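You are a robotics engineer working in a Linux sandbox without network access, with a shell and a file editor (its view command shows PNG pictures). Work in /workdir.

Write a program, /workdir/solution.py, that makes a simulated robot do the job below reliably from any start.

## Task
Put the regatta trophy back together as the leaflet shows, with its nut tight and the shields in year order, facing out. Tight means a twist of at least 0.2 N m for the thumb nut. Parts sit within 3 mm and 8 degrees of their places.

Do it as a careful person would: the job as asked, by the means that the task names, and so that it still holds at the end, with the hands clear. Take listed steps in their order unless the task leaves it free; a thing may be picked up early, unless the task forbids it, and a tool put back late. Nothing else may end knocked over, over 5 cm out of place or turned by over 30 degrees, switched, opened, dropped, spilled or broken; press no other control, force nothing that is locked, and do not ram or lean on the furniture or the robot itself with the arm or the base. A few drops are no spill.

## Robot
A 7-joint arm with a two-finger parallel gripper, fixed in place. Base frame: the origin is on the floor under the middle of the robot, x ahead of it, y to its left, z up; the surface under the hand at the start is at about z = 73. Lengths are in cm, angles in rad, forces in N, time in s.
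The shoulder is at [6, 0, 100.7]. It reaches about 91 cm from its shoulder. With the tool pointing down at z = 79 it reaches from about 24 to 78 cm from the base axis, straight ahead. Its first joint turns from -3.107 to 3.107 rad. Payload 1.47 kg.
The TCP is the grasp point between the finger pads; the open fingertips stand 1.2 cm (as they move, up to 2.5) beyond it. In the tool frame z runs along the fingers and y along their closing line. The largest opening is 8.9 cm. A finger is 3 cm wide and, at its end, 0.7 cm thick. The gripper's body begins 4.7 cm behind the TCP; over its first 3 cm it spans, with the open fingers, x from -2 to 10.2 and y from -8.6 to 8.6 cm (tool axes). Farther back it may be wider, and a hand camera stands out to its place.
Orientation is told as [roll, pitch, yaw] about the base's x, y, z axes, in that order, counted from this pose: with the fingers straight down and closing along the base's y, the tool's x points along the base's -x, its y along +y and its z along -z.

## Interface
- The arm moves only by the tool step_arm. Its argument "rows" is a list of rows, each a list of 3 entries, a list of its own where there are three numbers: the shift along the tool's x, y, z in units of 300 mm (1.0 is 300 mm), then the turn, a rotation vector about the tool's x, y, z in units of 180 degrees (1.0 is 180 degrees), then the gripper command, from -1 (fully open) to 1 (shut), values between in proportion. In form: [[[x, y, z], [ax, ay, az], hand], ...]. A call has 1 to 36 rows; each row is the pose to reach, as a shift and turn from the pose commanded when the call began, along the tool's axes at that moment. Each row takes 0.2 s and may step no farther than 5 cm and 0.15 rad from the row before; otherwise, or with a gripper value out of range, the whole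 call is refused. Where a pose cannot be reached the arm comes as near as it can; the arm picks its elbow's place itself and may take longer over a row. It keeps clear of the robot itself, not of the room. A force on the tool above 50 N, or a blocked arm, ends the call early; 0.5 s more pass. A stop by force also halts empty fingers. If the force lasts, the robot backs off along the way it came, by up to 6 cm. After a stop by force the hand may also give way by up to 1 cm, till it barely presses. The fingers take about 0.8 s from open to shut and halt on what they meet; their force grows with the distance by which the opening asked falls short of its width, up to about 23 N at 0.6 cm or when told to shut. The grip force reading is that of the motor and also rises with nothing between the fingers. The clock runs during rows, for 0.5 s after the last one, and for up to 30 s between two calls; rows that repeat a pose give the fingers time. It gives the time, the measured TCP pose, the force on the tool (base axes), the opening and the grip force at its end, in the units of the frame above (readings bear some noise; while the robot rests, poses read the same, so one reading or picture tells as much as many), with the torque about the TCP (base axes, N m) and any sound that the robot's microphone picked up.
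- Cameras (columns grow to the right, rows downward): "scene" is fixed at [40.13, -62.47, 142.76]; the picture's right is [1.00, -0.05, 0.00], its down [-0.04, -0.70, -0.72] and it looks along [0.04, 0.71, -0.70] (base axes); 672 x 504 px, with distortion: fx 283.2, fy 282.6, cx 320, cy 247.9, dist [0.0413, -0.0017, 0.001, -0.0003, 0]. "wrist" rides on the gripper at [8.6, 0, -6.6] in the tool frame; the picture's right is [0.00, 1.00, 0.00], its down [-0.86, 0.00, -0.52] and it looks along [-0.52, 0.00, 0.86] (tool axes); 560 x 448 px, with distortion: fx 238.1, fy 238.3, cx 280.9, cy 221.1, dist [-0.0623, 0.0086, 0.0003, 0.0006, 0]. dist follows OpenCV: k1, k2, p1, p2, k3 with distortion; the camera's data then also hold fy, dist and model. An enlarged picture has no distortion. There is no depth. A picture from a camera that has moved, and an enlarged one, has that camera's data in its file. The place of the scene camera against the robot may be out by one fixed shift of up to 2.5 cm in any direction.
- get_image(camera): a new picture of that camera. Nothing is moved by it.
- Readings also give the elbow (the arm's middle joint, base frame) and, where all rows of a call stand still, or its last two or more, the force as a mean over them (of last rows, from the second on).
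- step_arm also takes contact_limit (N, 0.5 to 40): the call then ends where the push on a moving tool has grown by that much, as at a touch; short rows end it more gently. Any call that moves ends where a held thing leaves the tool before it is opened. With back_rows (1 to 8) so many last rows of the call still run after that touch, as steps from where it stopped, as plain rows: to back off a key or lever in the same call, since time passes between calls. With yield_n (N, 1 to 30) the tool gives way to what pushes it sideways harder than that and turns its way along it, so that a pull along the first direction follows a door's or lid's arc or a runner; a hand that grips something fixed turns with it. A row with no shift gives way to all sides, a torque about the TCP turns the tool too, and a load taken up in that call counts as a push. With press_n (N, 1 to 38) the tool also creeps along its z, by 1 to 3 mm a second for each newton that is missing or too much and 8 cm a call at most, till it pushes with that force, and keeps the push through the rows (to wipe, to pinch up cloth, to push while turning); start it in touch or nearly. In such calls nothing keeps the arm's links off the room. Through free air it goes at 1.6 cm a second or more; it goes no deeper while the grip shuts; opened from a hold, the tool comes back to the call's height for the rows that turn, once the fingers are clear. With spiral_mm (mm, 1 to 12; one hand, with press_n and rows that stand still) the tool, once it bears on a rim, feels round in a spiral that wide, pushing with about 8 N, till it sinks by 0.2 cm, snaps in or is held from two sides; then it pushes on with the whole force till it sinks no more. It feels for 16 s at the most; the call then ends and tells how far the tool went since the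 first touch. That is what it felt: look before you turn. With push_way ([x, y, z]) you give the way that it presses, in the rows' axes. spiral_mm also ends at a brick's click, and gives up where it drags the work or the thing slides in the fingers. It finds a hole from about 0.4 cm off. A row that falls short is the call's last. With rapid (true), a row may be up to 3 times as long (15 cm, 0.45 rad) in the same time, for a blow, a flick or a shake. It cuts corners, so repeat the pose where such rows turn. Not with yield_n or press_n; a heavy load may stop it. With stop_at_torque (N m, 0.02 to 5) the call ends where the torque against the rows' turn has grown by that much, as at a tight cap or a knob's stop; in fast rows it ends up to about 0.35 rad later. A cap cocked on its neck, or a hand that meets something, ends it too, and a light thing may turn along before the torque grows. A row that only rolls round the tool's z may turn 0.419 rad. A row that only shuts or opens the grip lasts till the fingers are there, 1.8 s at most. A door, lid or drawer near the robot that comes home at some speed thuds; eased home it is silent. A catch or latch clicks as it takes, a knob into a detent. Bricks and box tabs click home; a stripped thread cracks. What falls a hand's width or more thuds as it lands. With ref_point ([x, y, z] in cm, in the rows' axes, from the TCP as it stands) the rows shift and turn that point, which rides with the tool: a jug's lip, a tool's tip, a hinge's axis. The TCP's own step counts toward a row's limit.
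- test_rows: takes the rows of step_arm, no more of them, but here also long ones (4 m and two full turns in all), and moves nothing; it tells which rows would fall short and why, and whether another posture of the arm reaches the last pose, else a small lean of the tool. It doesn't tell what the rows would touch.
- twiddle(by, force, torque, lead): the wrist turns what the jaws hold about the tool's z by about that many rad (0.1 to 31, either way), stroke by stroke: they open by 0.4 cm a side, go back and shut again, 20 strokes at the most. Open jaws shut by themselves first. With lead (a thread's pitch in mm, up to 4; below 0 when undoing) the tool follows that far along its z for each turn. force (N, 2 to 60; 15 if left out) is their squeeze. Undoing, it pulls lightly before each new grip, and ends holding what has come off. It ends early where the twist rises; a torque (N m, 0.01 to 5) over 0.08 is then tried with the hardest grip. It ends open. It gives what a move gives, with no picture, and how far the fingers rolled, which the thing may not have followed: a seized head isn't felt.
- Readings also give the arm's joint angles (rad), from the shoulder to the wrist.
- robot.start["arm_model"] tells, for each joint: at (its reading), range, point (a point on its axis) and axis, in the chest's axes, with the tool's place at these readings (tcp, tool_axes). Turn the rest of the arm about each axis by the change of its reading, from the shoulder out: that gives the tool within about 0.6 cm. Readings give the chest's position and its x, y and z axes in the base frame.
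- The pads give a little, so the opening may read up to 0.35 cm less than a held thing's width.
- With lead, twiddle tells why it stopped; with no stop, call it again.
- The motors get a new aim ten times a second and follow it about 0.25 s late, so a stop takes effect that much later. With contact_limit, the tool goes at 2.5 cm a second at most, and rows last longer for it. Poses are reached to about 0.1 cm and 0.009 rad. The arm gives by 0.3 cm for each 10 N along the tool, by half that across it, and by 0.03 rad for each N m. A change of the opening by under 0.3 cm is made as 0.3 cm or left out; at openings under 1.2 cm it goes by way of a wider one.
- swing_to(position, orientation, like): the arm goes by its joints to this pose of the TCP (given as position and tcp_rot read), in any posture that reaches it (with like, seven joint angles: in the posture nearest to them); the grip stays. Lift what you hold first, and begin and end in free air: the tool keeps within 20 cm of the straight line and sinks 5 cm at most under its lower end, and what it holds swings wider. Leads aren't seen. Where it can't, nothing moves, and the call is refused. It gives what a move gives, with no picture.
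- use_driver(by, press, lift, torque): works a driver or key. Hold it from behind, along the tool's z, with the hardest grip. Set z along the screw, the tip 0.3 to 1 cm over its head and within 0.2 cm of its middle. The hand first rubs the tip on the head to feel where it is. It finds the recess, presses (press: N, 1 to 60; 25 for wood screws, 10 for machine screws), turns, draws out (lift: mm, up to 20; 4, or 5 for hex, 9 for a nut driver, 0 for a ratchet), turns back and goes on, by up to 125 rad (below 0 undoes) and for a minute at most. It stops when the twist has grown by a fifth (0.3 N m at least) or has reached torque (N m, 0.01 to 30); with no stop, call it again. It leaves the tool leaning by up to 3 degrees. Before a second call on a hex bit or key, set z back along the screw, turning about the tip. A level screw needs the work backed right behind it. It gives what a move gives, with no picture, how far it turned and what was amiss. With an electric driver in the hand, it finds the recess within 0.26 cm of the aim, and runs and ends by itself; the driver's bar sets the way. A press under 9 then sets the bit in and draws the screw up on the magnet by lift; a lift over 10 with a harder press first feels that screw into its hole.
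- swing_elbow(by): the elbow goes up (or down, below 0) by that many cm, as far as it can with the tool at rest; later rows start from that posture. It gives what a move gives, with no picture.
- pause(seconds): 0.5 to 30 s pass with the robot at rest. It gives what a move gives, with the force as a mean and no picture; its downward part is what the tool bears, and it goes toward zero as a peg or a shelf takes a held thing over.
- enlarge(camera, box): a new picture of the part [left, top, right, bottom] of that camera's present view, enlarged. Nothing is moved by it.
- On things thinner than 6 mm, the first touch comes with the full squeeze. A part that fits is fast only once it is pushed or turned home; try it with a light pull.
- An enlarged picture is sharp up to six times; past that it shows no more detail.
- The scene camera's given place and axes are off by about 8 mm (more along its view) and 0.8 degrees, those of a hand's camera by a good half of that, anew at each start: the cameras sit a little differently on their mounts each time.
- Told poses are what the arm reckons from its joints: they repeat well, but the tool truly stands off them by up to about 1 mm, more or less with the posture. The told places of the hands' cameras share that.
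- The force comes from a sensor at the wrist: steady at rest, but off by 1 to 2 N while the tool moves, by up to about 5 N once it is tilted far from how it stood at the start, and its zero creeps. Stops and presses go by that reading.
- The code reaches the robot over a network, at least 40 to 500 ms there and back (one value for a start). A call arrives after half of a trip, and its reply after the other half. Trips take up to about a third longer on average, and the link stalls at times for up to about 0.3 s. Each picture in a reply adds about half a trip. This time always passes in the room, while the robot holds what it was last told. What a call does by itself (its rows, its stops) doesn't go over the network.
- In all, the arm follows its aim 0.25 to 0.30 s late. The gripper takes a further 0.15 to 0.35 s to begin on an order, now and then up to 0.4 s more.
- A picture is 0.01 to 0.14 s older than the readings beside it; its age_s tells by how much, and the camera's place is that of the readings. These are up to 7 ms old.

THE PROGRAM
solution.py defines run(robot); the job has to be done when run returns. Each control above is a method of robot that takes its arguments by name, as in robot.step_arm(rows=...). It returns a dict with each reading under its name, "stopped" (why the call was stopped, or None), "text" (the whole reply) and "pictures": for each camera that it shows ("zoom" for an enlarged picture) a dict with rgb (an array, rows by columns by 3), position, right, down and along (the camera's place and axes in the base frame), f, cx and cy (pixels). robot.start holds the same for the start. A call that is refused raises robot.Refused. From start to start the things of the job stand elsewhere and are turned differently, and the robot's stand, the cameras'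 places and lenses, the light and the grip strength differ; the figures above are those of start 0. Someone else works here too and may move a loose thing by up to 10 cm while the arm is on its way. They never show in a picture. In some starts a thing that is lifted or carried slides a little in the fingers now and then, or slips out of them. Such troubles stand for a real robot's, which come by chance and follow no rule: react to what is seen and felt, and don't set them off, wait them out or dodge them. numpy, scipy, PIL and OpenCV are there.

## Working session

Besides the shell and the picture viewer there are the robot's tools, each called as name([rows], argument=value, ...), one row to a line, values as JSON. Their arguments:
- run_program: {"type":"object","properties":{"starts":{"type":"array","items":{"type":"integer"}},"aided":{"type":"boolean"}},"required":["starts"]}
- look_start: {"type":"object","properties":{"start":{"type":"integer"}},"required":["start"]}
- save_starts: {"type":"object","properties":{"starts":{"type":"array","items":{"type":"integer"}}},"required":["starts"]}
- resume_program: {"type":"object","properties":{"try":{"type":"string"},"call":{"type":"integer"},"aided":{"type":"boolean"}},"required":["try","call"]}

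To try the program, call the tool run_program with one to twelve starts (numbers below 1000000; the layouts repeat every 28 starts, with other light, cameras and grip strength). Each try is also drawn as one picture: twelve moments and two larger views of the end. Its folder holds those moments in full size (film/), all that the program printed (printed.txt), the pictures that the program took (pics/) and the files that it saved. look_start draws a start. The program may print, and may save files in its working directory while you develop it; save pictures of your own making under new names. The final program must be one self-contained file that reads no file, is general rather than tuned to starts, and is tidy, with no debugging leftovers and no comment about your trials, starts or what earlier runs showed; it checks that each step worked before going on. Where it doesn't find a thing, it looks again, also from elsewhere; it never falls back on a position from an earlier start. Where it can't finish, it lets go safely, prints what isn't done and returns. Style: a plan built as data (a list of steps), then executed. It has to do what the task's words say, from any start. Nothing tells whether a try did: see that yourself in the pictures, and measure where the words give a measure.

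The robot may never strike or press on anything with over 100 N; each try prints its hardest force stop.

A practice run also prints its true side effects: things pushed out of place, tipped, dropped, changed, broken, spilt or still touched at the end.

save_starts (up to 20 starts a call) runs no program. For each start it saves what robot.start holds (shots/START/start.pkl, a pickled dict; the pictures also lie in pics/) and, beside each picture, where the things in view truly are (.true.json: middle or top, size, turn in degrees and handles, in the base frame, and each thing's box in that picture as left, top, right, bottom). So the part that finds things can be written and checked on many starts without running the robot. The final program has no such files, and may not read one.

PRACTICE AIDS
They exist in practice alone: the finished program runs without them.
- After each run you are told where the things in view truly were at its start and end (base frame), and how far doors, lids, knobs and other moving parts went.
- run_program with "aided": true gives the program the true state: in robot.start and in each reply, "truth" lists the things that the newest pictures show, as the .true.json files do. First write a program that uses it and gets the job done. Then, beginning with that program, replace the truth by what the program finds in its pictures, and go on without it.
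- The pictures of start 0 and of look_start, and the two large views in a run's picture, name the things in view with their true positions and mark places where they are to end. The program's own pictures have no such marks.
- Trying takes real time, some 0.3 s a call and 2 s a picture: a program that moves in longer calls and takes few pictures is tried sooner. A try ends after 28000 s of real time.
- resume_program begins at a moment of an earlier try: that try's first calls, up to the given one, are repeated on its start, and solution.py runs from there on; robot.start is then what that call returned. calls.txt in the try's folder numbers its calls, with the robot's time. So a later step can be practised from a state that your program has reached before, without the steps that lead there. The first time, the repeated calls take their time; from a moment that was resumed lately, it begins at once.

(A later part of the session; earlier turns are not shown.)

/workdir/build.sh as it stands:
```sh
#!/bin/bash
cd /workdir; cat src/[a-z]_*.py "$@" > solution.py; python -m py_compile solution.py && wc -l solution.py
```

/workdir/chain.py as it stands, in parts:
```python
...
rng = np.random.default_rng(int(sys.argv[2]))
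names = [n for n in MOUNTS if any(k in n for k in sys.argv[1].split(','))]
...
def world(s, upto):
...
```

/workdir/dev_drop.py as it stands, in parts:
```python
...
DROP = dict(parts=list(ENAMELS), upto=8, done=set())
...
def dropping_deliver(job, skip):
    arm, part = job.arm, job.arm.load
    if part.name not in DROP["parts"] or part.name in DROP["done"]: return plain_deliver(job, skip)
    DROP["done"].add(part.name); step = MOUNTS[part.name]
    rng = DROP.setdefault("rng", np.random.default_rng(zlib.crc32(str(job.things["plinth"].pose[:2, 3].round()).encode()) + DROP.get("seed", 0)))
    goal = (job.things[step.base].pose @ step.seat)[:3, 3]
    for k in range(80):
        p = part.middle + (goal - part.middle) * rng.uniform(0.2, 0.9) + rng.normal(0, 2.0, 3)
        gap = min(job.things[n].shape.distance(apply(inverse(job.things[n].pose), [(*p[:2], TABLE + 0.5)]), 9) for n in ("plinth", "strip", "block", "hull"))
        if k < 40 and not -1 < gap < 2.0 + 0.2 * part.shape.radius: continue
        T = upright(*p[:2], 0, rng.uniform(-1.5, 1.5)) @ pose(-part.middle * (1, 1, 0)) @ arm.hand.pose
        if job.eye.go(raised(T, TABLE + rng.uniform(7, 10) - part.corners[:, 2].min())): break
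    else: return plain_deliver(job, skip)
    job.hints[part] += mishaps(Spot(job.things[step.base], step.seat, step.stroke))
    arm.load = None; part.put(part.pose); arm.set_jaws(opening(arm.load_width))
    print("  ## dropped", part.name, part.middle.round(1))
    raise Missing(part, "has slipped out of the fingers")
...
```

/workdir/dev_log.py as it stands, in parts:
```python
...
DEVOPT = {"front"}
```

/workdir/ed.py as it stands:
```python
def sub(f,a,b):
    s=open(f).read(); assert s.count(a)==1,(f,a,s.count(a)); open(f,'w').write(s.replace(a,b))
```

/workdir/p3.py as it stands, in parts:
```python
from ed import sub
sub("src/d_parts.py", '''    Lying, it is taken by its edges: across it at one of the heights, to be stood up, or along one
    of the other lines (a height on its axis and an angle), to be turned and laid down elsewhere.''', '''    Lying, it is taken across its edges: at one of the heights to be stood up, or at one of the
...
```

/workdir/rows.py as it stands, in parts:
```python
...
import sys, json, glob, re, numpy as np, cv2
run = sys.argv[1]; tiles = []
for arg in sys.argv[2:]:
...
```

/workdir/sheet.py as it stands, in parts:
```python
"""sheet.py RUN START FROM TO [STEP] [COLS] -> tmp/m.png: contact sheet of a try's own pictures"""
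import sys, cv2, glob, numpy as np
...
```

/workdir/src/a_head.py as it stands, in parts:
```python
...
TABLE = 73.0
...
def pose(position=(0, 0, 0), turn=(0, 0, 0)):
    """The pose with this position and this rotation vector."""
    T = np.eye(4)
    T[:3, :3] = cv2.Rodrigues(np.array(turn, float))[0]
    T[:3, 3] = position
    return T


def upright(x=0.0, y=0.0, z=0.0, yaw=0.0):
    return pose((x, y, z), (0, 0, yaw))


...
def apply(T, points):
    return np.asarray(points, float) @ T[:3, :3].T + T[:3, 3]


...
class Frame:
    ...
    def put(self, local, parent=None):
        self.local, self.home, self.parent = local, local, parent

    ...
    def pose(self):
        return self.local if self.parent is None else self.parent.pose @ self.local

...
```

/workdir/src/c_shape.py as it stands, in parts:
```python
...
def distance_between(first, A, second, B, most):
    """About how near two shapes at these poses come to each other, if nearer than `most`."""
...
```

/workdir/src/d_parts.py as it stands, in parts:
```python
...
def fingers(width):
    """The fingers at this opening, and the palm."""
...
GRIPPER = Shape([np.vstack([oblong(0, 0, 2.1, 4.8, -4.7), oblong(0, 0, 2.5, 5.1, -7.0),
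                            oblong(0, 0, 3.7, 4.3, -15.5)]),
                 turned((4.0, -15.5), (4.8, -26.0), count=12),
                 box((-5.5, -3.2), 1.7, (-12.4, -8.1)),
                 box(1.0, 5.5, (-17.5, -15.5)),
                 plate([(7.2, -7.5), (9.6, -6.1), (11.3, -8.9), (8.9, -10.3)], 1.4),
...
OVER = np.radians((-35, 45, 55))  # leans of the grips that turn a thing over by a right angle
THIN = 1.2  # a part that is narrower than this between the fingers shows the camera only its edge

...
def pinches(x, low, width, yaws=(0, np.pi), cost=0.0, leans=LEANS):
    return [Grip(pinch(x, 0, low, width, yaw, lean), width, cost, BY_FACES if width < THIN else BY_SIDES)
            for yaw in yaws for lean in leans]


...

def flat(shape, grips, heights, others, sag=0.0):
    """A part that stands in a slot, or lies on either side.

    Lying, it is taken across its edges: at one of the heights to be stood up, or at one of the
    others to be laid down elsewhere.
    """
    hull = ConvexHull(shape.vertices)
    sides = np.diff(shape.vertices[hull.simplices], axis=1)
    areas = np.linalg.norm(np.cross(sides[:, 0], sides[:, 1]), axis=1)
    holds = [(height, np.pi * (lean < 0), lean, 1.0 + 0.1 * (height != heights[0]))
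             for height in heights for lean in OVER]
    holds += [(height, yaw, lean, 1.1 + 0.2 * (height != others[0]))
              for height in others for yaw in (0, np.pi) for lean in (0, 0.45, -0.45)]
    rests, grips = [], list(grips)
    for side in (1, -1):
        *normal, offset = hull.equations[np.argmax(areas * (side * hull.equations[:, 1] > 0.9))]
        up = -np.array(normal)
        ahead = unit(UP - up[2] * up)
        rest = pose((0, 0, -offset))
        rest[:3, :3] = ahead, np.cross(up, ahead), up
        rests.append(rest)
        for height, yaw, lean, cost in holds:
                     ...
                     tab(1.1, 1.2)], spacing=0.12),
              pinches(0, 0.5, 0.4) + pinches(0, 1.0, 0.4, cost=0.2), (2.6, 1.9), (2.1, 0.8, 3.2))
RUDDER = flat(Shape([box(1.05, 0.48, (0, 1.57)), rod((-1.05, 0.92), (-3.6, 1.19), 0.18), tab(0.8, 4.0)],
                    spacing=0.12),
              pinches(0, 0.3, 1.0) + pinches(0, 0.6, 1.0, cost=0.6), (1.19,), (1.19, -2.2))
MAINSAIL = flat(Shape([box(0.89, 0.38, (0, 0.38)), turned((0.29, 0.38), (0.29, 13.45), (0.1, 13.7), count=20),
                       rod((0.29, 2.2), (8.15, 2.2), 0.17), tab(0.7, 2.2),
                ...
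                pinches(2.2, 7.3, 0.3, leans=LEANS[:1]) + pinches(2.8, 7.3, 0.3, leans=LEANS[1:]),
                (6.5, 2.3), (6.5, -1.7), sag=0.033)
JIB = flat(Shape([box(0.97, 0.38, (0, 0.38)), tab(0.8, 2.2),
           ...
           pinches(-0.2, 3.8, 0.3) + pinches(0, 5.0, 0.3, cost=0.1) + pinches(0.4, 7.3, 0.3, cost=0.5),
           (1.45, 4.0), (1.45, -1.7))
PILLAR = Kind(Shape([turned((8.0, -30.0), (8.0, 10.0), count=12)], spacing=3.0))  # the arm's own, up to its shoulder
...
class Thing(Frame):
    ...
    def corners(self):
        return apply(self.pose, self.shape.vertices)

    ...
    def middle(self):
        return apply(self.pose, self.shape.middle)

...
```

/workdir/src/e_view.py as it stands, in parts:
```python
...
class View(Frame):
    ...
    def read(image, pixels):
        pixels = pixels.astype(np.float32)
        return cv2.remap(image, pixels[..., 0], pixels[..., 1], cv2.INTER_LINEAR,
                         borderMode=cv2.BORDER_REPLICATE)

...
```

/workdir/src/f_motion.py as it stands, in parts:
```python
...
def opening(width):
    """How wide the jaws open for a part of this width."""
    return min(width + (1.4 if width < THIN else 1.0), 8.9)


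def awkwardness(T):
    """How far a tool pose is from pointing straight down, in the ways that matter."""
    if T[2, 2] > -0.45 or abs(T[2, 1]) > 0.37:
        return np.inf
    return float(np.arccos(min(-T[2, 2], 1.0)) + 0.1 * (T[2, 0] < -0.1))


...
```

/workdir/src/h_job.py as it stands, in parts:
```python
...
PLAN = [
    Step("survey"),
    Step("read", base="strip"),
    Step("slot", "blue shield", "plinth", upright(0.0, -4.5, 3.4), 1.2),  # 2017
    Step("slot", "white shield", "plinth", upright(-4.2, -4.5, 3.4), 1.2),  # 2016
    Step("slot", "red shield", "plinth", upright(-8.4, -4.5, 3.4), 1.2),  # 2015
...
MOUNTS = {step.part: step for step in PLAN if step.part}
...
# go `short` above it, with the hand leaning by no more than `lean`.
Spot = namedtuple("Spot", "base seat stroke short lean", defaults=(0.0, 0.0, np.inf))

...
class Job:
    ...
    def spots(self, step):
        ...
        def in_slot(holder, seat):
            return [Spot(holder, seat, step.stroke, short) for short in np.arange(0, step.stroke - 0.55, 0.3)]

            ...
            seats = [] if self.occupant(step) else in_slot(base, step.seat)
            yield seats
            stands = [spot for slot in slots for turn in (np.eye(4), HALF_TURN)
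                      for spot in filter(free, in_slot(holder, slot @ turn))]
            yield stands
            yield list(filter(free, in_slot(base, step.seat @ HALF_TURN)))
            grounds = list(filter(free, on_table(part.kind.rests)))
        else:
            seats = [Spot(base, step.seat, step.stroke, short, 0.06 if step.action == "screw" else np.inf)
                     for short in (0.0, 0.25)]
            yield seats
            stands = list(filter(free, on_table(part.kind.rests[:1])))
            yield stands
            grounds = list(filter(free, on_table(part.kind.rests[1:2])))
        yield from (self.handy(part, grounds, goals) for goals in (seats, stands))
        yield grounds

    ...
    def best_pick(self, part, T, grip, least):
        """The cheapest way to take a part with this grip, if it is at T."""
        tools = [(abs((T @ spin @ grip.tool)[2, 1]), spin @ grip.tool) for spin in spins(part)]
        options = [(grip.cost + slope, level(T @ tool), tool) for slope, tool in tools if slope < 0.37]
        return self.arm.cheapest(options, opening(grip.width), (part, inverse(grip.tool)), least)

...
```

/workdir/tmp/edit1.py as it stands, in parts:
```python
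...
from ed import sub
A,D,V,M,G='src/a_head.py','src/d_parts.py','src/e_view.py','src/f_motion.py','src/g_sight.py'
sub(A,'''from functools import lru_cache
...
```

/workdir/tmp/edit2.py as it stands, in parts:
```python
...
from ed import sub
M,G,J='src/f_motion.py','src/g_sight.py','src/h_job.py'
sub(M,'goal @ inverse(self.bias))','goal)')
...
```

```bash
cd /workdir; python - <<'EOF'
from ed import sub
f='src/d_parts.py'
sub(f,'''def flat(shape, grips, heights, others, sag=0.0):
    """A part that stands in a slot, or lies on either side.

    Lying, it is taken across its edges: at one of the heights to be stood up, or at one of the
    others to be laid down elsewhere.
    """
''','''def flat(shape, grips, holds, sag=0.0):
    """A part that stands in a slot, or lies on either side.

    Lying, it is taken across its edges.  The holds, the best first, tell at what height and in which ways.
    """
''')
sub(f,'''    holds = [(height, np.pi * (lean < 0), lean, 1.0 + 0.1 * (height != heights[0]))
             for height in heights for lean in OVER]
    holds += [(height, yaw, lean, 1.1 + 0.2 * (height != others[0]))
              for height in others for yaw in (0, np.pi) for lean in (0, 0.45, -0.45)]
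''','''    holds = [(height, yaw, lean, 1.0 + 0.1 * rank) for rank, (height, ways) in enumerate(holds) for yaw, lean in ways]
''')
sub(f,'''THIN = 1.2 ''','''# Ways, as yaws and leans, to take a lying part.  Edges that taper slip out from under a leaning hand.
STEEP = [(np.pi * (lean < 0), lean) for lean in OVER]
SLIGHT = [(np.pi, -0.25), (np.pi, -0.45)]
PLUMB = [(0, 0), (np.pi, 0)]
ANY_WAY = list(product((0, np.pi), (0, 0.45, -0.45)))
THIN = 1.2 ''')
sub(f,'''pinches(0, 1.0, 0.4, cost=0.2), (2.6, 1.9), (2.1, 0.8, 3.2))''','''pinches(0, 1.0, 0.4, cost=0.2),
              [(2.6, STEEP), (1.9, STEEP), (2.1, ANY_WAY), (0.8, ANY_WAY), (3.2, ANY_WAY)])''')
sub(f,'''pinches(0, 0.6, 1.0, cost=0.6), (1.19,), (1.19, -2.2))''','''pinches(0, 0.6, 1.0, cost=0.6),
              [(1.19, STEEP), (1.19, ANY_WAY), (-2.2, ANY_WAY)])''')
sub(f,'''(6.5, 2.3), (6.5, -1.7), sag=0.033)''','''[(6.5, PLUMB), (8.5, PLUMB), (-1.7, ANY_WAY)], sag=0.033)''')
sub(f,'''(1.45, 4.0), (1.45, -1.7))''','''[(1.6, SLIGHT), (2.0, PLUMB), (-1.7, ANY_WAY)])''')
sub('src/f_motion.py','''    if T[2, 2] > -0.45 or abs''','''    if T[2, 2] > 0.15 or abs''')
f='src/h_job.py'
sub(f,'''Spot = namedtuple("Spot", "base seat stroke short lean", defaults=(0.0, 0.0, np.inf))''','''Spot = namedtuple("Spot", "base seat stroke short lean", defaults=(0.0, 0.0, 1.2))''')
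sub(f,'''            return [Spot(holder, seat, step.stroke, short) for short in np.arange(0, step.stroke - 0.55, 0.3)]''','''            return [Spot(holder, seat, step.stroke, short, 2.0) for short in np.arange(0, step.stroke - 0.55, 0.3)]''')
sub(f,'''0.06 if step.action == "screw" else np.inf)''','''0.06 if step.action == "screw" else 1.2)''')
EOF
(OMP_NUM_THREADS=1 timeout 570 python chain.py mainsail,jib,rudder 0 > tmp/c0.txt 2>&1 & OMP_NUM_THREADS=1 timeout 570 python chain.py mainsail,jib 1 > tmp/c1.txt 2>&1; wait); cat tmp/c0.txt tmp/c1.txt | cut -c1-120; cat src/b_arm.py | sed -n 25,65p
```

```text
0 jib up-0 NOGRIP 7
2 mainsail up-0 NOGRIP 5
4 rudder up0 NOGRIP 13
6 rudder up0 w4.7>block w1.0>hull OK 3
8 rudder up0 NOGRIP 14
10 rudder up0 w4.7>hull w1.0>hull OK 4
12 jib up-0 w1.6>up-0 w5.9>block w0.3>hull OK 26
14 rudder up0 w4.7>up0 w4.7>hull OK 15
16 jib up-0 w5.9>block w0.3>hull OK 2
18 jib up-0 NOGRIP 13
20 rudder up0 w4.7>hull OK 1
22 rudder up0 w4.7>block w1.0>hull OK 3
24 rudder up0 w4.7>hull OK 2
26 jib up-0 NOGRIP 7
1 mainsail up-0 w1.4>up-0 w6.8>hull OK 7
3 mainsail up-0 NOGRIP 5
5 jib up-0 NOGRIP 7
7 jib up-0 NOGRIP 7
9 mainsail up-0 w1.4>up-0 w6.8>hull w0.3>hull OK 15
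11 jib up-0 w5.9>up-0 w5.9>block w0.3>hull OK 19
13 mainsail up-0 w6.8>hull OK 1
15 mainsail up-0 NOGRIP 5
17 jib up-0 w5.9>block w0.3>hull OK 3
19 mainsail up-0 w6.8>up-0 w5.8>block w0.3>hull OK 24
21 jib up-0 w5.9>block w0.3>hull OK 2
23 mainsail up-0 w1.4>up-0 w6.8>hull OK 9
25 jib up-0 w1.6>up-0 w5.9>block w0.3>hull OK 18
27 mainsail up-0 NOGRIP 6
            step = cv2.Rodrigues(axes[i] * change)[0]
            R, t = step @ R, step @ (t - points[i]) + points[i]
        T = np.eye(4)
        T[:3, :3], T[:3, 3] = R, t
        return T @ self.tool, points, axes

    def bearing(self, position):
        return float(np.arctan2(position[1] - self.shoulder[1], position[0] - self.shoulder[0]))

    def radius(self, position):
        return float(np.hypot(*(position[:2] - self.shoulder[:2])))

    def solve(self, T, swivel=0.0, near=None):
        """Joint angles for a pose, elbow up, with the third joint at swivel; or None."""
        if near is None:
            wrist = T[:3, 3] - 24 * T[:3, 2]
            heading = self.bearing(wrist)
            stretch = np.clip((self.radius(wrist) - 42) / 30, -0.6, 0.9)
            near = [heading - swivel, 0.7 * stretch, swivel, 2.1 - 1.4 * stretch, 0, 1.2,
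                    wrap(heading - yaw_of(T) - np.pi)]
        angles = np.array(near, float)
        angles[2] = swivel
        free = [0, 1, 3, 4, 5, 6]
        for _ in range(30):
            now, points, axes = self.forward(angles)
            miss = np.r_[(T[:3, 3] - now[:3, 3]) / 30, cv2.Rodrigues(T[:3, :3] @ now[:3, :3].T)[0].ravel()]
            if np.linalg.norm(miss) < 1e-3:
                angles[6] = wrap(angles[6])
                return angles
            J = np.c_[np.cross(axes, now[:3, 3] - points) / 30, axes].T[:, free]
            step = np.linalg.solve(J.T @ J + 1e-4 * np.eye(6), J.T @ miss)
            angles[free] += step * min(1.0, 0.5 / np.abs(step).max())
        return None

    def ease(self, angles):
        """How far a posture stays from the joints' ends, full stretch, a straight wrist and leaning back."""
        if angles is None:
            return -1.0
        room = np.minimum(angles - self.limits[:, 0], self.limits[:, 1] - angles)
        return float(min(room.min(), angles[3] - 0.35, abs(angles[5]) - 0.1, angles[1] + 0.75))
```

```bash
cd /workdir; cat > chain2.py <<'EOF'
from chain import *
import matplotlib; matplotlib.use('Agg'); import matplotlib.pyplot as plt
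fig, axs = plt.subplots(2, 4, figsize=(16, 8)); axs = list(axs.ravel())
for s in range(int(sys.argv[2]) % 2, 28, 2):
    name = names[rng.integers(len(names))]; job = world(s, name)
    part, step = job.things[name], MOUNTS[name]; a, b = part.middle, job.things['plinth'].middle
    for _ in range(200):
        rest = part.kind.rests[rng.integers(part.kind.round, len(part.kind.rests))]
        p = a + rng.random() * (b - a) + rng.normal(0, 4, 3)
        T = upright(*p[:2], TABLE, rng.random() * 6.28) @ pose(-apply(rest, part.shape.middle) * (1, 1, 0)) @ rest
        if all(distance_between(o.shape, o.pose, part.shape, T, 1.0) > 0.1 for o in job.arm.things if o is not part): break
    part.put(T)
    ok = [g.width for g in part.kind.grips if job.best_pick(part, T, g, -0.05)[1]]
    if ok or not axs: continue
    out = []
    for g in part.kind.grips:
        tool = T @ g.tool
        if awkwardness(tool) < 0.6 and abs(tool[2, 1]) < 0.3:
            ds = [(round(min(distance_between(GRIPPER, tool, o.shape, o.pose, 2) - 0.5, distance_between(fingers(opening(g.width)), tool, o.shape, o.pose, 2)), 1), o.name[:4]) for o in job.arm.things + job.arm.bounds if o is not part]
            out.append(f"{g.width}:{min(ds)[0]}{min(ds)[1]}")
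    print(s, name, ' '.join(out))
    ax = axs.pop(0); ax.set_aspect('equal'); ax.set_title(f"{s} {name}")
    for o in job.arm.things:
        for c in o.shape.corners:
            q = apply(o.pose, c)[:, :2]; h = ConvexHull(q, qhull_options='QJ'); ax.fill(*q[h.vertices].T, alpha=0.5, color='r' if o is part else 'gray')
    ax.set_xlim(part.middle[0] - 25, part.middle[0] + 25); ax.set_ylim(part.middle[1] - 25, part.middle[1] + 25)
plt.tight_layout(); plt.savefig('tmp/m.png', dpi=70)
EOF
python -c "import matplotlib" && python chain2.py mainsail,jib 1 | cut -c1-200
```

```text
Traceback (most recent call last):
  File "<string>", line 1, in <module>
    import matplotlib
ModuleNotFoundError: No module named 'matplotlib'
```

View /workdir/tmp/m.png

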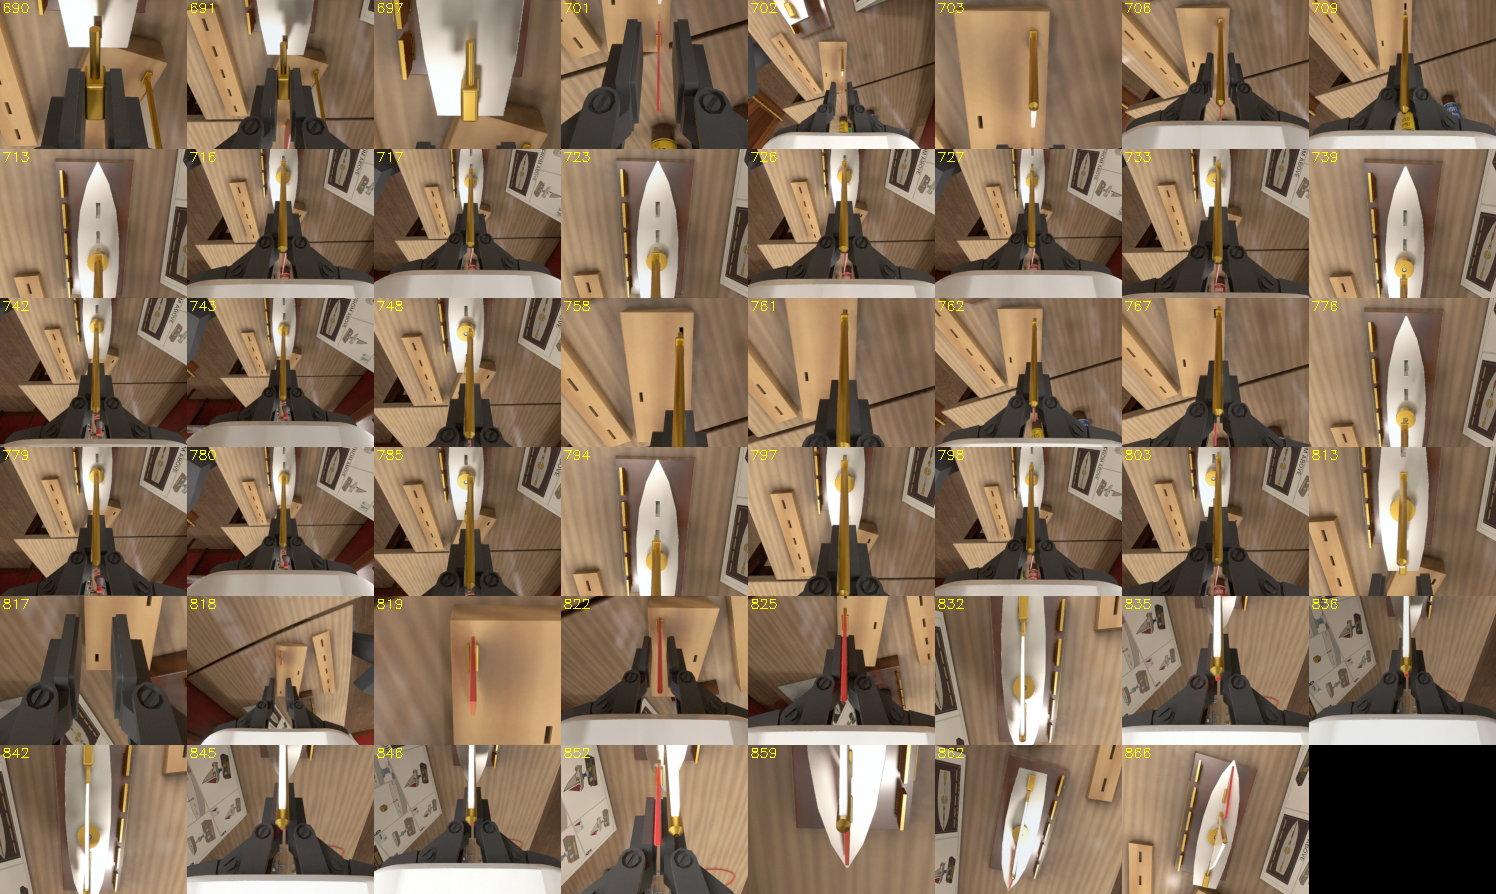

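```bash
cd /workdir; python - <<'EOF'
s=open('chain2.py').read()
s=s.replace("import matplotlib; matplotlib.use('Agg'); import matplotlib.pyplot as plt\nfig, axs = plt.subplots(2, 4, figsize=(16, 8)); axs = list(axs.ravel())","tiles = []")
s=s.replace("if ok or not axs: continue","if ok or len(tiles) == 8: continue")
s=s[:s.index("    ax = axs.pop")]+'''    im = np.full((250, 250, 3), 255, np.uint8)
    for o in sorted(job.arm.things, key=lambda o: o is part):
        for c in o.shape.corners:
            q = (apply(o.pose, c)[:, :2] - part.middle[:2]) * (5, -5) + 125
            cv2.fillConvexPoly(im, cv2.convexHull(q.astype(np.int32)), (0, 0, 255) if o is part else (int(200 - 8 * min(o.corners[:, 2].max() - TABLE, 22)),) * 3)
    cv2.putText(im, f"{s} {name}", (2, 12), 0, 0.45, (255, 0, 0), 1); tiles.append(im)
tiles += [0 * tiles[0]] * (8 - len(tiles))
cv2.imwrite('tmp/m.png', np.vstack([np.hstack(tiles[:4]), np.hstack(tiles[4:])]))
'''
open('chain2.py','w').write(s)
EOF
python chain2.py mainsail,jib 1 | cut -c1-200
```

```text
3 mainsail 6.8:-2.1bloc 6.8:-2.1bloc 5.8:-0.8bloc 5.8:-0.8bloc 1.4:-1.6hull 1.4:-1.6plin 1.4:-3.0hull 1.4:-1.6hull 1.4:-3.0hull 1.4:-1.6plin
5 jib 5.9:-2.0bloc 5.9:-2.0bloc 5.9:-1.7bloc 5.9:-1.7bloc 1.6:-1.6hull 1.6:-0.3hull 1.8:-2.1hull 1.6:-0.2bloc 1.8:-2.1hull 1.6:-0.2plin
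7 jib 5.9:-1.3bloc 5.9:-1.1bloc 5.9:-0.7bloc 5.9:-0.7bloc 1.6:-1.0bloc 1.6:-1.3bloc 1.8:-1.2bloc 1.6:-1.0bloc 1.8:-1.2bloc 1.6:-1.3bloc
15 mainsail 6.8:-3.4hull 6.8:-3.4hull 5.8:-1.8hull 5.8:-1.8hull 1.4:-1.6hull 1.4:-3.6hull 1.4:-1.7plin 1.4:-1.6hull 1.4:-1.7plin 1.4:-3.6hull
27 mainsail 6.8:-0.6bloc 6.8:-0.6bloc 5.8:-0.4bloc 5.8:-0.4bloc 1.4:1.5bell 1.4:1.5bell 1.4:0.4furn 1.4:1.5bell 1.4:0.4furn 1.4:1.1leaf
```

View /workdir/tmp/m.png

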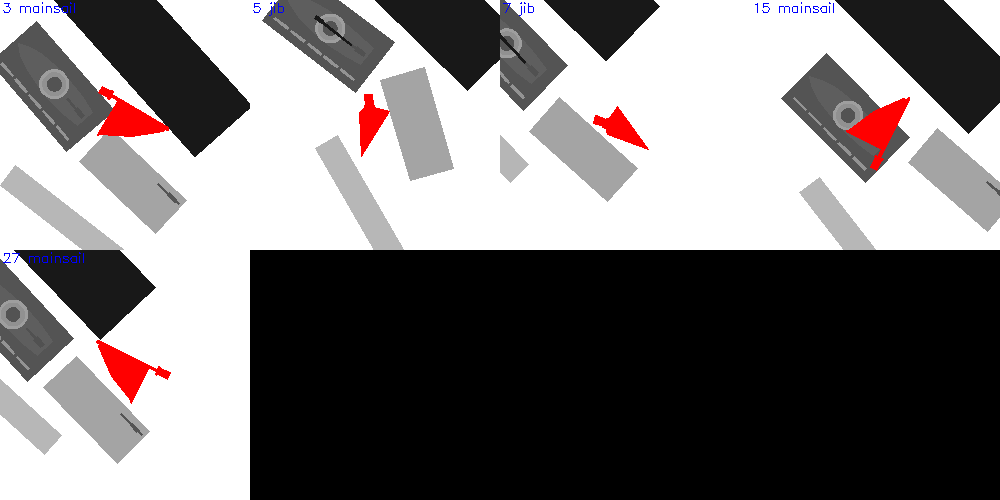

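```bash
cd /workdir; cat > dev_sail.py <<'EOF'


# ---- stress: no shields; the sails are dropped on their way to the hull
DROP.update(parts=["mainsail", "jib"], upto=99, near=0)
PLAN[:] = [s for s in PLAN if "shield" not in (s.part or "") and s.action not in ("read", "proofread", "review")]
DEVOPT.clear()
EOF
sed -i 's/if k < 40 and not -1 < gap/if k < DROP.get("near", 40) and not -1 < gap/' dev_drop.py; cat sum2.sh; ./build.sh dev_log.py dev_drop.py dev_sail.py
```

```text
#!/bin/bash
# sum2.sh RUN START: the story of the drops
grep -h "##\|trying\|single_out\|REFUSED\|Stop\|together\|Traceback\|Error\|  spot\|  grip w" runs/$1_start$2/printed.txt | grep -v "single_out \(strip\|hull\|round\|bell\|column\|thumb\|sea\).*cpu [0-9]\{1,2\}$" | sed 's/; trying again//; s/ cpu [0-9]*//; s/ shield//; s/single_out [a-z]*/SO/; s/  grip w \([0-9.]*\) lean \([-0-9]*\).*/g\1 \2/; s/ REFUSED.*/REF/; s/.*not between the fingers/NB/; s/  spot \([A-Za-z]*\).*lean \([-0-9]*\).*/>\1 \2/; s/.*slipped out of the fingers/slip/; s/.*drawn into the open/DRAG/; s/ merit//; s/True/T/; s/False.*\] /F /; s/: stopped.*//; s/the [a-z]* is not/not/; s/too many.*//' | cut -c1-70 | tr '\n' '|' | sed 's/  */ /g; s/## dropped/\n## /g; s/\[ /[/g' | cut -c1-${3:-420}; echo
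2037 solution.py
```

run_program(starts=[13,16,1,21], aided=true)

```text
start 13: the program ran to its end; ended at 1919 s after 913 calls; force stops 0; side effects: none; picture: runs/033_start13/film.png
truly, at the start (base frame, cm): trophy plinth middle [42.1, 42.4, 80.2], turned -37.0 degrees; round tier middle [24.7, 51.7, 73.9], turned -43.0 degrees; bell foot middle [32.2, 78.2, 73.8], turned -124.0 degrees; column middle [11.4, 62.9, 74.3], turned -100.0 degrees; sea disc middle [22.9, 60.2, 73.6], turned 53.0 degrees; boat hull middle [21.3, 37.4, 74.3], turned -78.0 degrees; mainsail middle [57.1, 25.9, 83.0], turned -50.0 degrees; jib sail middle [64.2, 17.4, 81.3], turned -50.0 degrees; rudder middle [55.3, 18.7, 76.2], turned -50.0 degrees; year shield middle [46.5, 14.0, 76.0], turned -34.0 degrees; year shield middle [32.5, 23.4, 76.0], turned -34.0 degrees; year shield middle [51.1, 10.9, 76.0], turned -34.0 degrees; year shield middle [41.8, 17.1, 76.0], turned -34.0 degrees; year shield middle [37.2, 20.3, 76.0], turned -34.0 degrees; thumb nut middle [10.9, 55.8, 73.7], turned -34.0 degrees; shield strip middle [41.8, 17.1, 74.0], turned -34.0 degrees
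truly, at the end (base frame, cm): trophy plinth middle [42.1, 42.4, 80.2], turned -37.0 degrees; round tier middle [42.5, 43.0, 77.3], turned 166.0 degrees; bell foot middle [42.5, 43.0, 79.0], turned 25.0 degrees; column middle [42.5, 42.9, 81.1], turned 156.0 degrees; sea disc middle [42.5, 43.0, 83.0], turned -3.0 degrees; boat hull middle [42.0, 43.4, 84.9], turned -38.0 degrees; mainsail middle [52.5, 43.0, 75.9], turned -135.0 degrees; jib sail middle [63.9, 13.7, 77.6], turned 178.0 degrees; rudder middle [47.7, 39.1, 85.0], turned -38.0 degrees; year shield middle [46.5, 14.0, 76.0], turned -34.0 degrees; year shield middle [32.5, 23.4, 76.0], turned -34.0 degrees; year shield middle [51.1, 10.9, 76.0], turned -34.0 degrees; year shield middle [41.8, 17.1, 76.0], turned -34.0 degrees; year shield middle [37.2, 20.3, 76.0], turned -34.0 degrees; thumb nut middle [42.6, 42.9, 86.9], turned 18.0 degrees; sail block middle [57.4, 20.7, 75.2], turned -50.0 degrees

start 16: the program ran to its end; ended at 1176 s after 558 calls; force stops 0; side effects: none; picture: runs/033_start16/film.png
truly, at the start (base frame, cm): trophy plinth middle [49.9, 43.0, 80.2], turned -47.0 degrees; round tier middle [31.9, 56.5, 73.9], turned 52.0 degrees; bell foot middle [25.3, 69.0, 73.8], turned -80.0 degrees; column middle [40.8, 66.1, 74.3], turned -103.0 degrees; sea disc middle [12.9, 68.7, 73.6], turned -126.0 degrees; boat hull middle [19.4, 47.1, 74.3], turned -15.0 degrees; mainsail middle [62.7, 27.6, 83.0], turned -45.0 degrees; jib sail middle [70.5, 19.7, 81.3], turned -45.0 degrees; rudder middle [61.5, 20.3, 76.2], turned -45.0 degrees; year shield middle [48.4, 20.0, 76.0], turned -44.0 degrees; year shield middle [36.3, 31.7, 76.0], turned -44.0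 degrees; year shield middle [52.4, 16.1, 76.0], turned -44.0 degrees; year shield middle [44.4, 23.9, 76.0], turned -44.0 degrees; year shield middle [40.4, 27.8, 76.0], turned -44.0 degrees; thumb nut middle [41.7, 17.2, 73.7], turned 25.0 degrees; shield strip middle [44.4, 23.9, 74.0], turned -44.0 degrees
truly, at the end (base frame, cm): trophy plinth middle [49.9, 43.0, 80.2], turned -47.0 degrees; round tier middle [50.4, 43.4, 77.3], turned 163.0 degrees; boat hull middle [49.8, 44.1, 84.9], turned -47.0 degrees; mainsail middle [51.0, 42.8, 91.8], turned -47.0 degrees; jib sail middle [45.6, 48.7, 90.1], turned -48.0 degrees; rudder middle [54.7, 38.8, 85.0], turned -47.0 degrees; year shield middle [48.4, 20.0, 76.0], turned -44.0 degrees; year shield middle [36.3, 31.7, 76.0], turned -44.0 degrees; year shield middle [44.2, 23.7, 76.0], turned -44.0 degrees; year shield middle [40.4, 27.8, 76.0], turned -44.0 degrees; thumb nut middle [50.4, 43.5, 86.9], turned 84.0 degrees; leaflet middle [65.7, 54.1, 86.3], turned -47.0 degrees; shield strip middle [44.4, 23.9, 74.0], turned -44.0 degrees; sail block middle [63.7, 22.2, 75.2], turned -46.0 degrees

start 1: the program ran to its end; ended at 1755 s after 707 calls; force stops 0; side effects: none; picture: runs/033_start1/film.png
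truly, at the start (base frame, cm): trophy plinth middle [47.5, 42.7, 80.2], turned 148.0 degrees; round tier middle [16.7, 68.0, 73.9], turned 62.0 degrees; bell foot middle [33.1, 34.8, 73.8], turned -81.0 degrees; column middle [20.6, 61.7, 74.3], turned -116.0 degrees; sea disc middle [31.0, 60.9, 73.6], turned -163.0 degrees; boat hull middle [18.9, 45.3, 74.3], turned -61.0 degrees; mainsail middle [70.3, 30.8, 83.0], turned -43.0 degrees; jib sail middle [78.4, 23.2, 81.3], turned -43.0 degrees; rudder middle [69.4, 23.4, 76.2], turned -43.0 degrees; year shield middle [51.5, 15.2, 76.0], turned -34.0 degrees; year shield middle [37.7, 24.7, 76.0], turned -34.0 degrees; year shield middle [56.1, 12.0, 76.0], turned -34.0 degrees; year shield middle [46.9, 18.3, 76.0], turned -34.0 degrees; year shield middle [42.3, 21.5, 76.0], turned -34.0 degrees; thumb nut middle [28.9, 27.2, 73.7], turned -10.0 degrees; shield strip middle [46.9, 18.3, 74.0], turned -34.0 degrees
truly, at the end (base frame, cm): trophy plinth middle [47.5, 42.7, 80.2], turned 148.0 degrees; boat hull middle [47.7, 41.7, 84.9], turned 148.0 degrees; jib sail middle [61.9, 21.4, 73.3], turned -161.0 degrees; rudder middle [41.7, 45.5, 85.0], turned 149.0 degrees; year shield middle [37.7, 24.7, 76.0], turned -34.0 degrees; year shield middle [46.9, 18.3, 76.0], turned -34.0 degrees; year shield middle [42.3, 21.5, 76.0], turned -34.0 degrees; thumb nut middle [47.1, 42.1, 86.9], turned 180.0 degrees

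start 21: the program ran to its end; ended at 1872 s after 776 calls; force stops 0; side effects: none; picture: runs/033_start21/film.png
truly, at the start (base frame, cm): trophy plinth middle [38.7, 47.5, 80.2], turned 142.0 degrees; round tier middle [18.7, 67.1, 73.9], turned 144.0 degrees; bell foot middle [23.7, 57.7, 73.8], turned -4.0 degrees; column middle [17.4, 54.6, 74.3], turned -116.0 degrees; sea disc middle [19.5, 44.4, 73.6], turned 166.0 degrees; boat hull middle [5.7, 55.5, 74.3], turned -50.0 degrees; mainsail middle [57.0, 28.9, 83.0], turned -33.0 degrees; jib sail middle [66.4, 22.9, 81.3], turned -33.0 degrees; rudder middle [57.5, 21.5, 76.2], turned -33.0 degrees; year shield middle [47.8, 15.0, 76.0], turned -40.0 degrees; year shield middle [34.9, 25.7, 76.0], turned -40.0 degrees; year shield middle [52.1, 11.4, 76.0], turned -40.0 degrees; year shield middle [43.5, 18.5, 76.0], turned -40.0 degrees; year shield middle [39.2, 22.1, 76.0], turned -40.0 degrees; thumb nut middle [27.6, 65.3, 73.7], turned -174.0 degrees
truly, at the end (base frame, cm): trophy plinth middle [38.7, 47.5, 80.2], turned 142.0 degrees; boat hull middle [38.8, 46.5, 84.9], turned 141.0 degrees; mainsail middle [38.5, 38.5, 75.6], turned 60.0 degrees; jib sail middle [43.7, 42.6, 90.1], turned 141.0 degrees; rudder middle [33.3, 51.0, 85.0], turned 142.0 degrees; year shield middle [47.8, 15.0, 76.0], turned -40.0 degrees; year shield middle [52.1, 11.4, 76.0], turned -40.0 degrees; year shield middle [43.5, 18.5, 76.0], turned -40.0 degrees; thumb nut middle [38.3, 47.0, 86.9], turned 147.0 degrees; leaflet middle [54.7, 58.6, 86.3], turned -44.0 degrees; sail block middle [58.9, 24.2, 75.2], turned -32.0 degrees; shield strip middle [43.5, 18.5, 74.0], turned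 -40.0 degrees; regatta trophy middle [84.3, 50.1, 115.9], turned -45.0 degrees
```

```bash
cd /workdir; for s in 13 16 1 21; do echo "=== $s"; ./sum2.sh 033 $s 900 | tail -n +2; done
```

```text
=== 13
##  mainsail [54.8 31.2 90.2]|slip| SO F 0.48| SO F 0.42| SO F 0.55| REF| SO F 0.38| SO F 0.29| REF| REF| REF| REF| SO F 0.28| ## GAVE UP the mainsail is nowhere to be seen|g0.3 0| 
##  jib [58.7 24.9 87.4]|slip| SO T [65.4 25.4 73.3] [0.06 1. -0.04] 0.75|g1.6 0|slip| SO T [65.4 25.5 73.3] [0.06 1. -0.04] 0.75|g1.6 0|>None 2|g5.9 -26|>block 66|not where it was| SO F 0.6| SO F 0.0| SO F 0.0| SO F 0.0| ## GAVE UP the block is nowhere to be seen|

=== 16
##  mainsail [58.4 32.6 89.8]|slip| SO F 0.28| SO F 0.35| SO T [52.6 27. 78.3] [0.95 0.3 0.12] 0.74|g0.3 50|>hull -32|no free way for the arm|>hull -32|no free way for the arm|>hull -32|no free way for the arm|>hull -32|no free way for the arm|>hull -32| REF|g0.3 0| 
##  jib [63.3 26.8 88.7]|slip| SO T [58. 22.1 77.7] [0.06 1. -0.07] 0.68|g5.9 -27|>block 68|g0.3 0|>hull 0|

=== 1
##  mainsail [67. 31.6 90.8]|slip| SO T [85.6 37.4 73.3] [-0.03 1. -0.01] 0.82|the mainsail offers no grip| SO F 0.0| SO T [85.6 37.4 73.2] [-0.03 1. -0.01] 0.82|the mainsail offers no grip| SO F 0.0| SO T [85.5 37.4 73.2] [-0.03 1. -0.01] 0.81|the mainsail offers no grip| SO F 0.0| SO T [85.5 37.4 73.2] [-0.03 1. -0.01] 0.81|the mainsail offers no grip| SO F 0.0| SO T [85.5 37.3 73.2] [-0.03 1. -0.01] 0.82|the mainsail offers no grip| SO F 0.0| SO T [85.5 37.4 73.2] [-0.03 1. -0.01] 0.82|the mainsail offers no grip| SO F 0.0| SO T [85.6 37.4 73.2] [-0.03 1. -0.01] 0.82|the mainsail offers no grip| SO F 0.0| SO T [85.6 37.4 73.3] [-0.03 1. -0.01] 0.82|the mainsail offers no grip| SO F 0.0| SO T [85.6 37.4 73.2] [-0.03 1. -0.01] 0.81|the mainsail offers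 no grip| SO F 0.0| SO T [85.5 37.4 73.2] [-0.03 1. -0.01] 0.81|the mainsail offers no grip| SO F 0.0| SO T [85.5 37.3 73.2] [-0.03 1. -0.
##  jib [64.6 31.6 86.3]|slip| SO T [67.8 26. 77.7] [0.06 1. -0.04] 0.72|g5.9 0|>hull -92|not where it was| SO F 0.0| SO F 0.0| SO F 0.0|slip| SO T [61.7 21.4 73.3] [0.06 -1. -0.04] 0.75| SO F 0.0| SO F 0.0| SO F 0.0| SO F 0.0| ## GAVE UP the plinth is nowhere to be seen|

=== 21
##  mainsail [49.4 34.7 88.2]|slip| SO F 0.43| SO F 0.47| SO F 0.49| REF| REF| SO F 0.29| SO F 0.31| SO F 0.38| ## GAVE UP the mainsail is nowhere to be seen|g0.3 0| 
##  jib [59.1 28.9 87.1]|slip| SO T [66.2 30.4 73.2] [0.06 1. -0.04] 0.68|g5.9 0|>hull 92| REF|
```

```bash
cd /workdir; for s in 13 1; do grep -n "MISS_block\|MISS_plinth" runs/033_start$s/printed.txt | cut -c1-150 | head -3; done; ls runs/033_start13/*rank_mainsail.jpg runs/033_start21/*rank_mainsail.jpg | sed 's/.*start//' | tr '\n' ' '; python - <<'EOF'
import cv2, glob, numpy as np
rows=[]
for s,w in ((13,'MISS_block'),(1,'MISS_plinth')):
    f=sorted(glob.glob(f'runs/033_start{s}/*{w}.jpg'))[0]; n=int(f.split('/')[-1][:3])
    fs=[glob.glob(f'runs/033_start{s}/{k:03d}_*.jpg') for k in (n-1,n,n+1)]
    ims=[cv2.imread(x[0])[:,:560] for x in fs if x]
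    rows.append(np.hstack(ims+[0*ims[0]]*(3-len(ims))))
cv2.imwrite('tmp/m.png',cv2.resize(np.vstack(rows),None,fx=0.8,fy=0.8,interpolation=cv2.INTER_AREA))
EOF
```

```text
243:  117_MISS_plinth c 531 [0.0]  true-off [ 0.1  0.  -0.2]
13/066_rank_mainsail.jpg 13/067_rank_mainsail.jpg 13/068_rank_mainsail.jpg 13/069_rank_mainsail.jpg 13/070_rank_mainsail.jpg 13/071_rank_mainsail.jpg 13/072_rank_mainsail.jpg 13/073_rank_mainsail.jpg 13/074_rank_mainsail.jpg 13/075_rank_mainsail.jpg 13/076_rank_mainsail.jpg 13/077_rank_mainsail.jpg 13/078_rank_mainsail.jpg 13/080_rank_mainsail.jpg 13/081_rank_mainsail.jpg 13/082_rank_mainsail.jpg 13/083_rank_mainsail.jpg 13/084_rank_mainsail.jpg 21/069_rank_mainsail.jpg 21/070_rank_mainsail.jpg 21/071_rank_mainsail.jpg 21/072_rank_mainsail.jpg 21/073_rank_mainsail.jpg 21/074_rank_mainsail.jpg 21/075_rank_mainsail.jpg 21/076_rank_mainsail.jpg 21/077_rank_mainsail.jpg 21/078_rank_mainsail.jpg 21/079_rank_mainsail.jpg 21/080_rank_mainsail.jpg 21/081_rank_mainsail.jpg 21/082_rank_mainsail.jpg 21/083_rank_mainsail.jpg 21/084_rank_mainsail.jpg 21/085_rank_mainsail.jpg 21/086_rank_mainsail.jpg 21/087_rank_mainsail.jpg 21/088_rank_mainsail.jpg 21/089_rank_mainsail.jpg 21/090_rank_mainsail.jpg Traceback (most recent call last):
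  File "<stdin>", line 4, in <module>
IndexError: list index out of range
```

View /workdir/tmp/m.png

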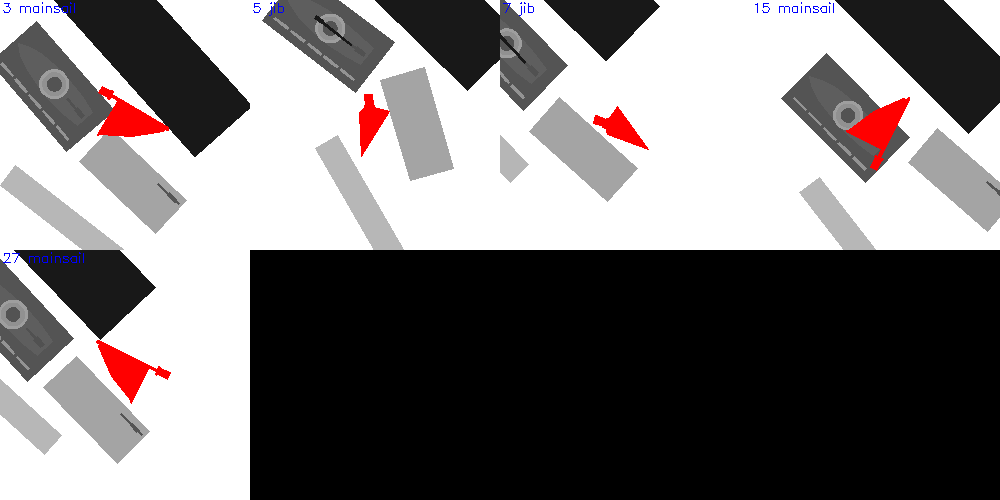

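```bash
cd /workdir; grep -A12 "spot block" runs/033_start13/printed.txt | cut -c1-130 | head -14; echo; grep -B2 -A6 "spot hull.*-92" runs/033_start1/printed.txt | cut -c1-130; cat > tiles.py <<'EOF'
"""tiles.py RUN start:n[:k] ... -> tmp/m.png from dev_log jpgs (k-th view)"""
import sys, cv2, glob, numpy as np
ims = []
for a in sys.argv[2:]:
    s, n, *k = a.split(':'); k = int(k[0]) if k else 0
    im = cv2.imread(glob.glob(f'runs/{sys.argv[1]}_start{s}/{int(n):03d}_*.jpg')[0]); k = min(k, im.shape[1] // 560 - 1)
    ims.append(cv2.resize(im[:, 560 * k:560 * k + 560], (400, 320), interpolation=cv2.INTER_AREA))
ims += [0 * ims[0]] * (-len(ims) % 3)
cv2.imwrite('tmp/m.png', np.vstack([np.hstack(ims[i:i + 3]) for i in range(0, len(ims), 3)]))
EOF
```

```text
  spot block [8.  3.  4.4] 1.0 short 1.5 lean 66 cost 1.59 rise 13.5 [ 0.2  0.2  0.   2.2  2.2  0.6 -2.5]
  102_conf_block c 781 [0.94]  true-off [-0.1 -0.  -0. ]
  103_held_jib c 784 [0.27] [ 0.06 -0.05  0.02] [-1.  -0.7 -0.2] w5.12 true-off [-0.2 -0.5  0.6]
  104_conf_block c 785 [0.87]  true-off [-0.1 -0.1 -0. ]
   inserted [-0.    0.05  1.48] [-1.0, -1.3, 2.2]
   MOVED jib sail [65.3, 15.2, 83.5] [66.1, 13.6, 81.1] 129.0 133.0 50 call 789
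   MOVED jib sail [66.1, 13.6, 81.1] [63.9, 13.7, 77.6] 133.0 178.0 93 call 790
  105_MISS_jib c 791 [0.13, 0.72] [0. 0. 0.] [0. 0. 0.] true-off [-1.6 -2.1 -3.7]
  106_MISS_jib c 799 [0.18, 0.54] [0. 0. 0.] [0. 0. 0.] true-off [-1.6 -2.1 -3.7]
the block is not where it was; trying again
  107_rank_block c 808 [0.83] [(0.61, 57.5, 20.7, 73.0, (1.0), None), (0.56, 57.5, 20.7, 73.0, (1.0), None), (0.51, 55.8, 22.7, 73
  108_rank_block c 816 [0.82] [(0.6, 57.5, 20.7, 73.0, (1.0), None), (0.54, 57.5, 20.7, 73.0, (1.0), None), (0.48, 55.8, 22.7, 73.
  single_out block False [57.5 20.7 75.2] [0. 0. 1.] merit 0.6 cpu 616

  115_conf_jib c 521 [0.65]  true-off [0.1 0.  0. ]
  116_held_jib c 524 [0.83] [ 0.02  0.06 -0.06] [ 2.3 -0.3  0.4] w5.88 true-off [ 0.   0.1 -0.1]
  spot hull [-6.   0.   2.6] 1.0 short 0.3 lean -92 cost 1.71 rise 13.5 [0.5 0.1 0.  2.4 2.6 1.  0.3]
  117_MISS_plinth c 531 [0.0]  true-off [ 0.1  0.  -0.2]
the plinth is not where it was; trying again
  118_rank_plinth c 540 [0.39] [(-0.1, 47.4, 42.7, 73.0, (1.0), None), (-0.1, 50.1, 41.3, 73.0, (1.0), None), (-0.1, 46.5, 42.7, 7
  single_out plinth False [44.8 44.4 80.2] [0. 0. 1.] merit 0.0 cpu 428
  119_rank_plinth c 563 [0.56] [(-0.1, 47.5, 42.7, 73.1, (1.0), None), (-0.1, 47.5, 42.7, 73.1, (1.0), None), (-0.1, 82.4, 35.4, 7
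  single_out plinth False [31.4 31.3 80.3] [ 0. -0.  1.] merit 0.0 cpu 431
```

```bash
cd /workdir; python tiles.py 033 13:103 13:104 13:108 1:116 1:117 1:118 13:67 13:69:1 21:70
```

```text
(no output)
```

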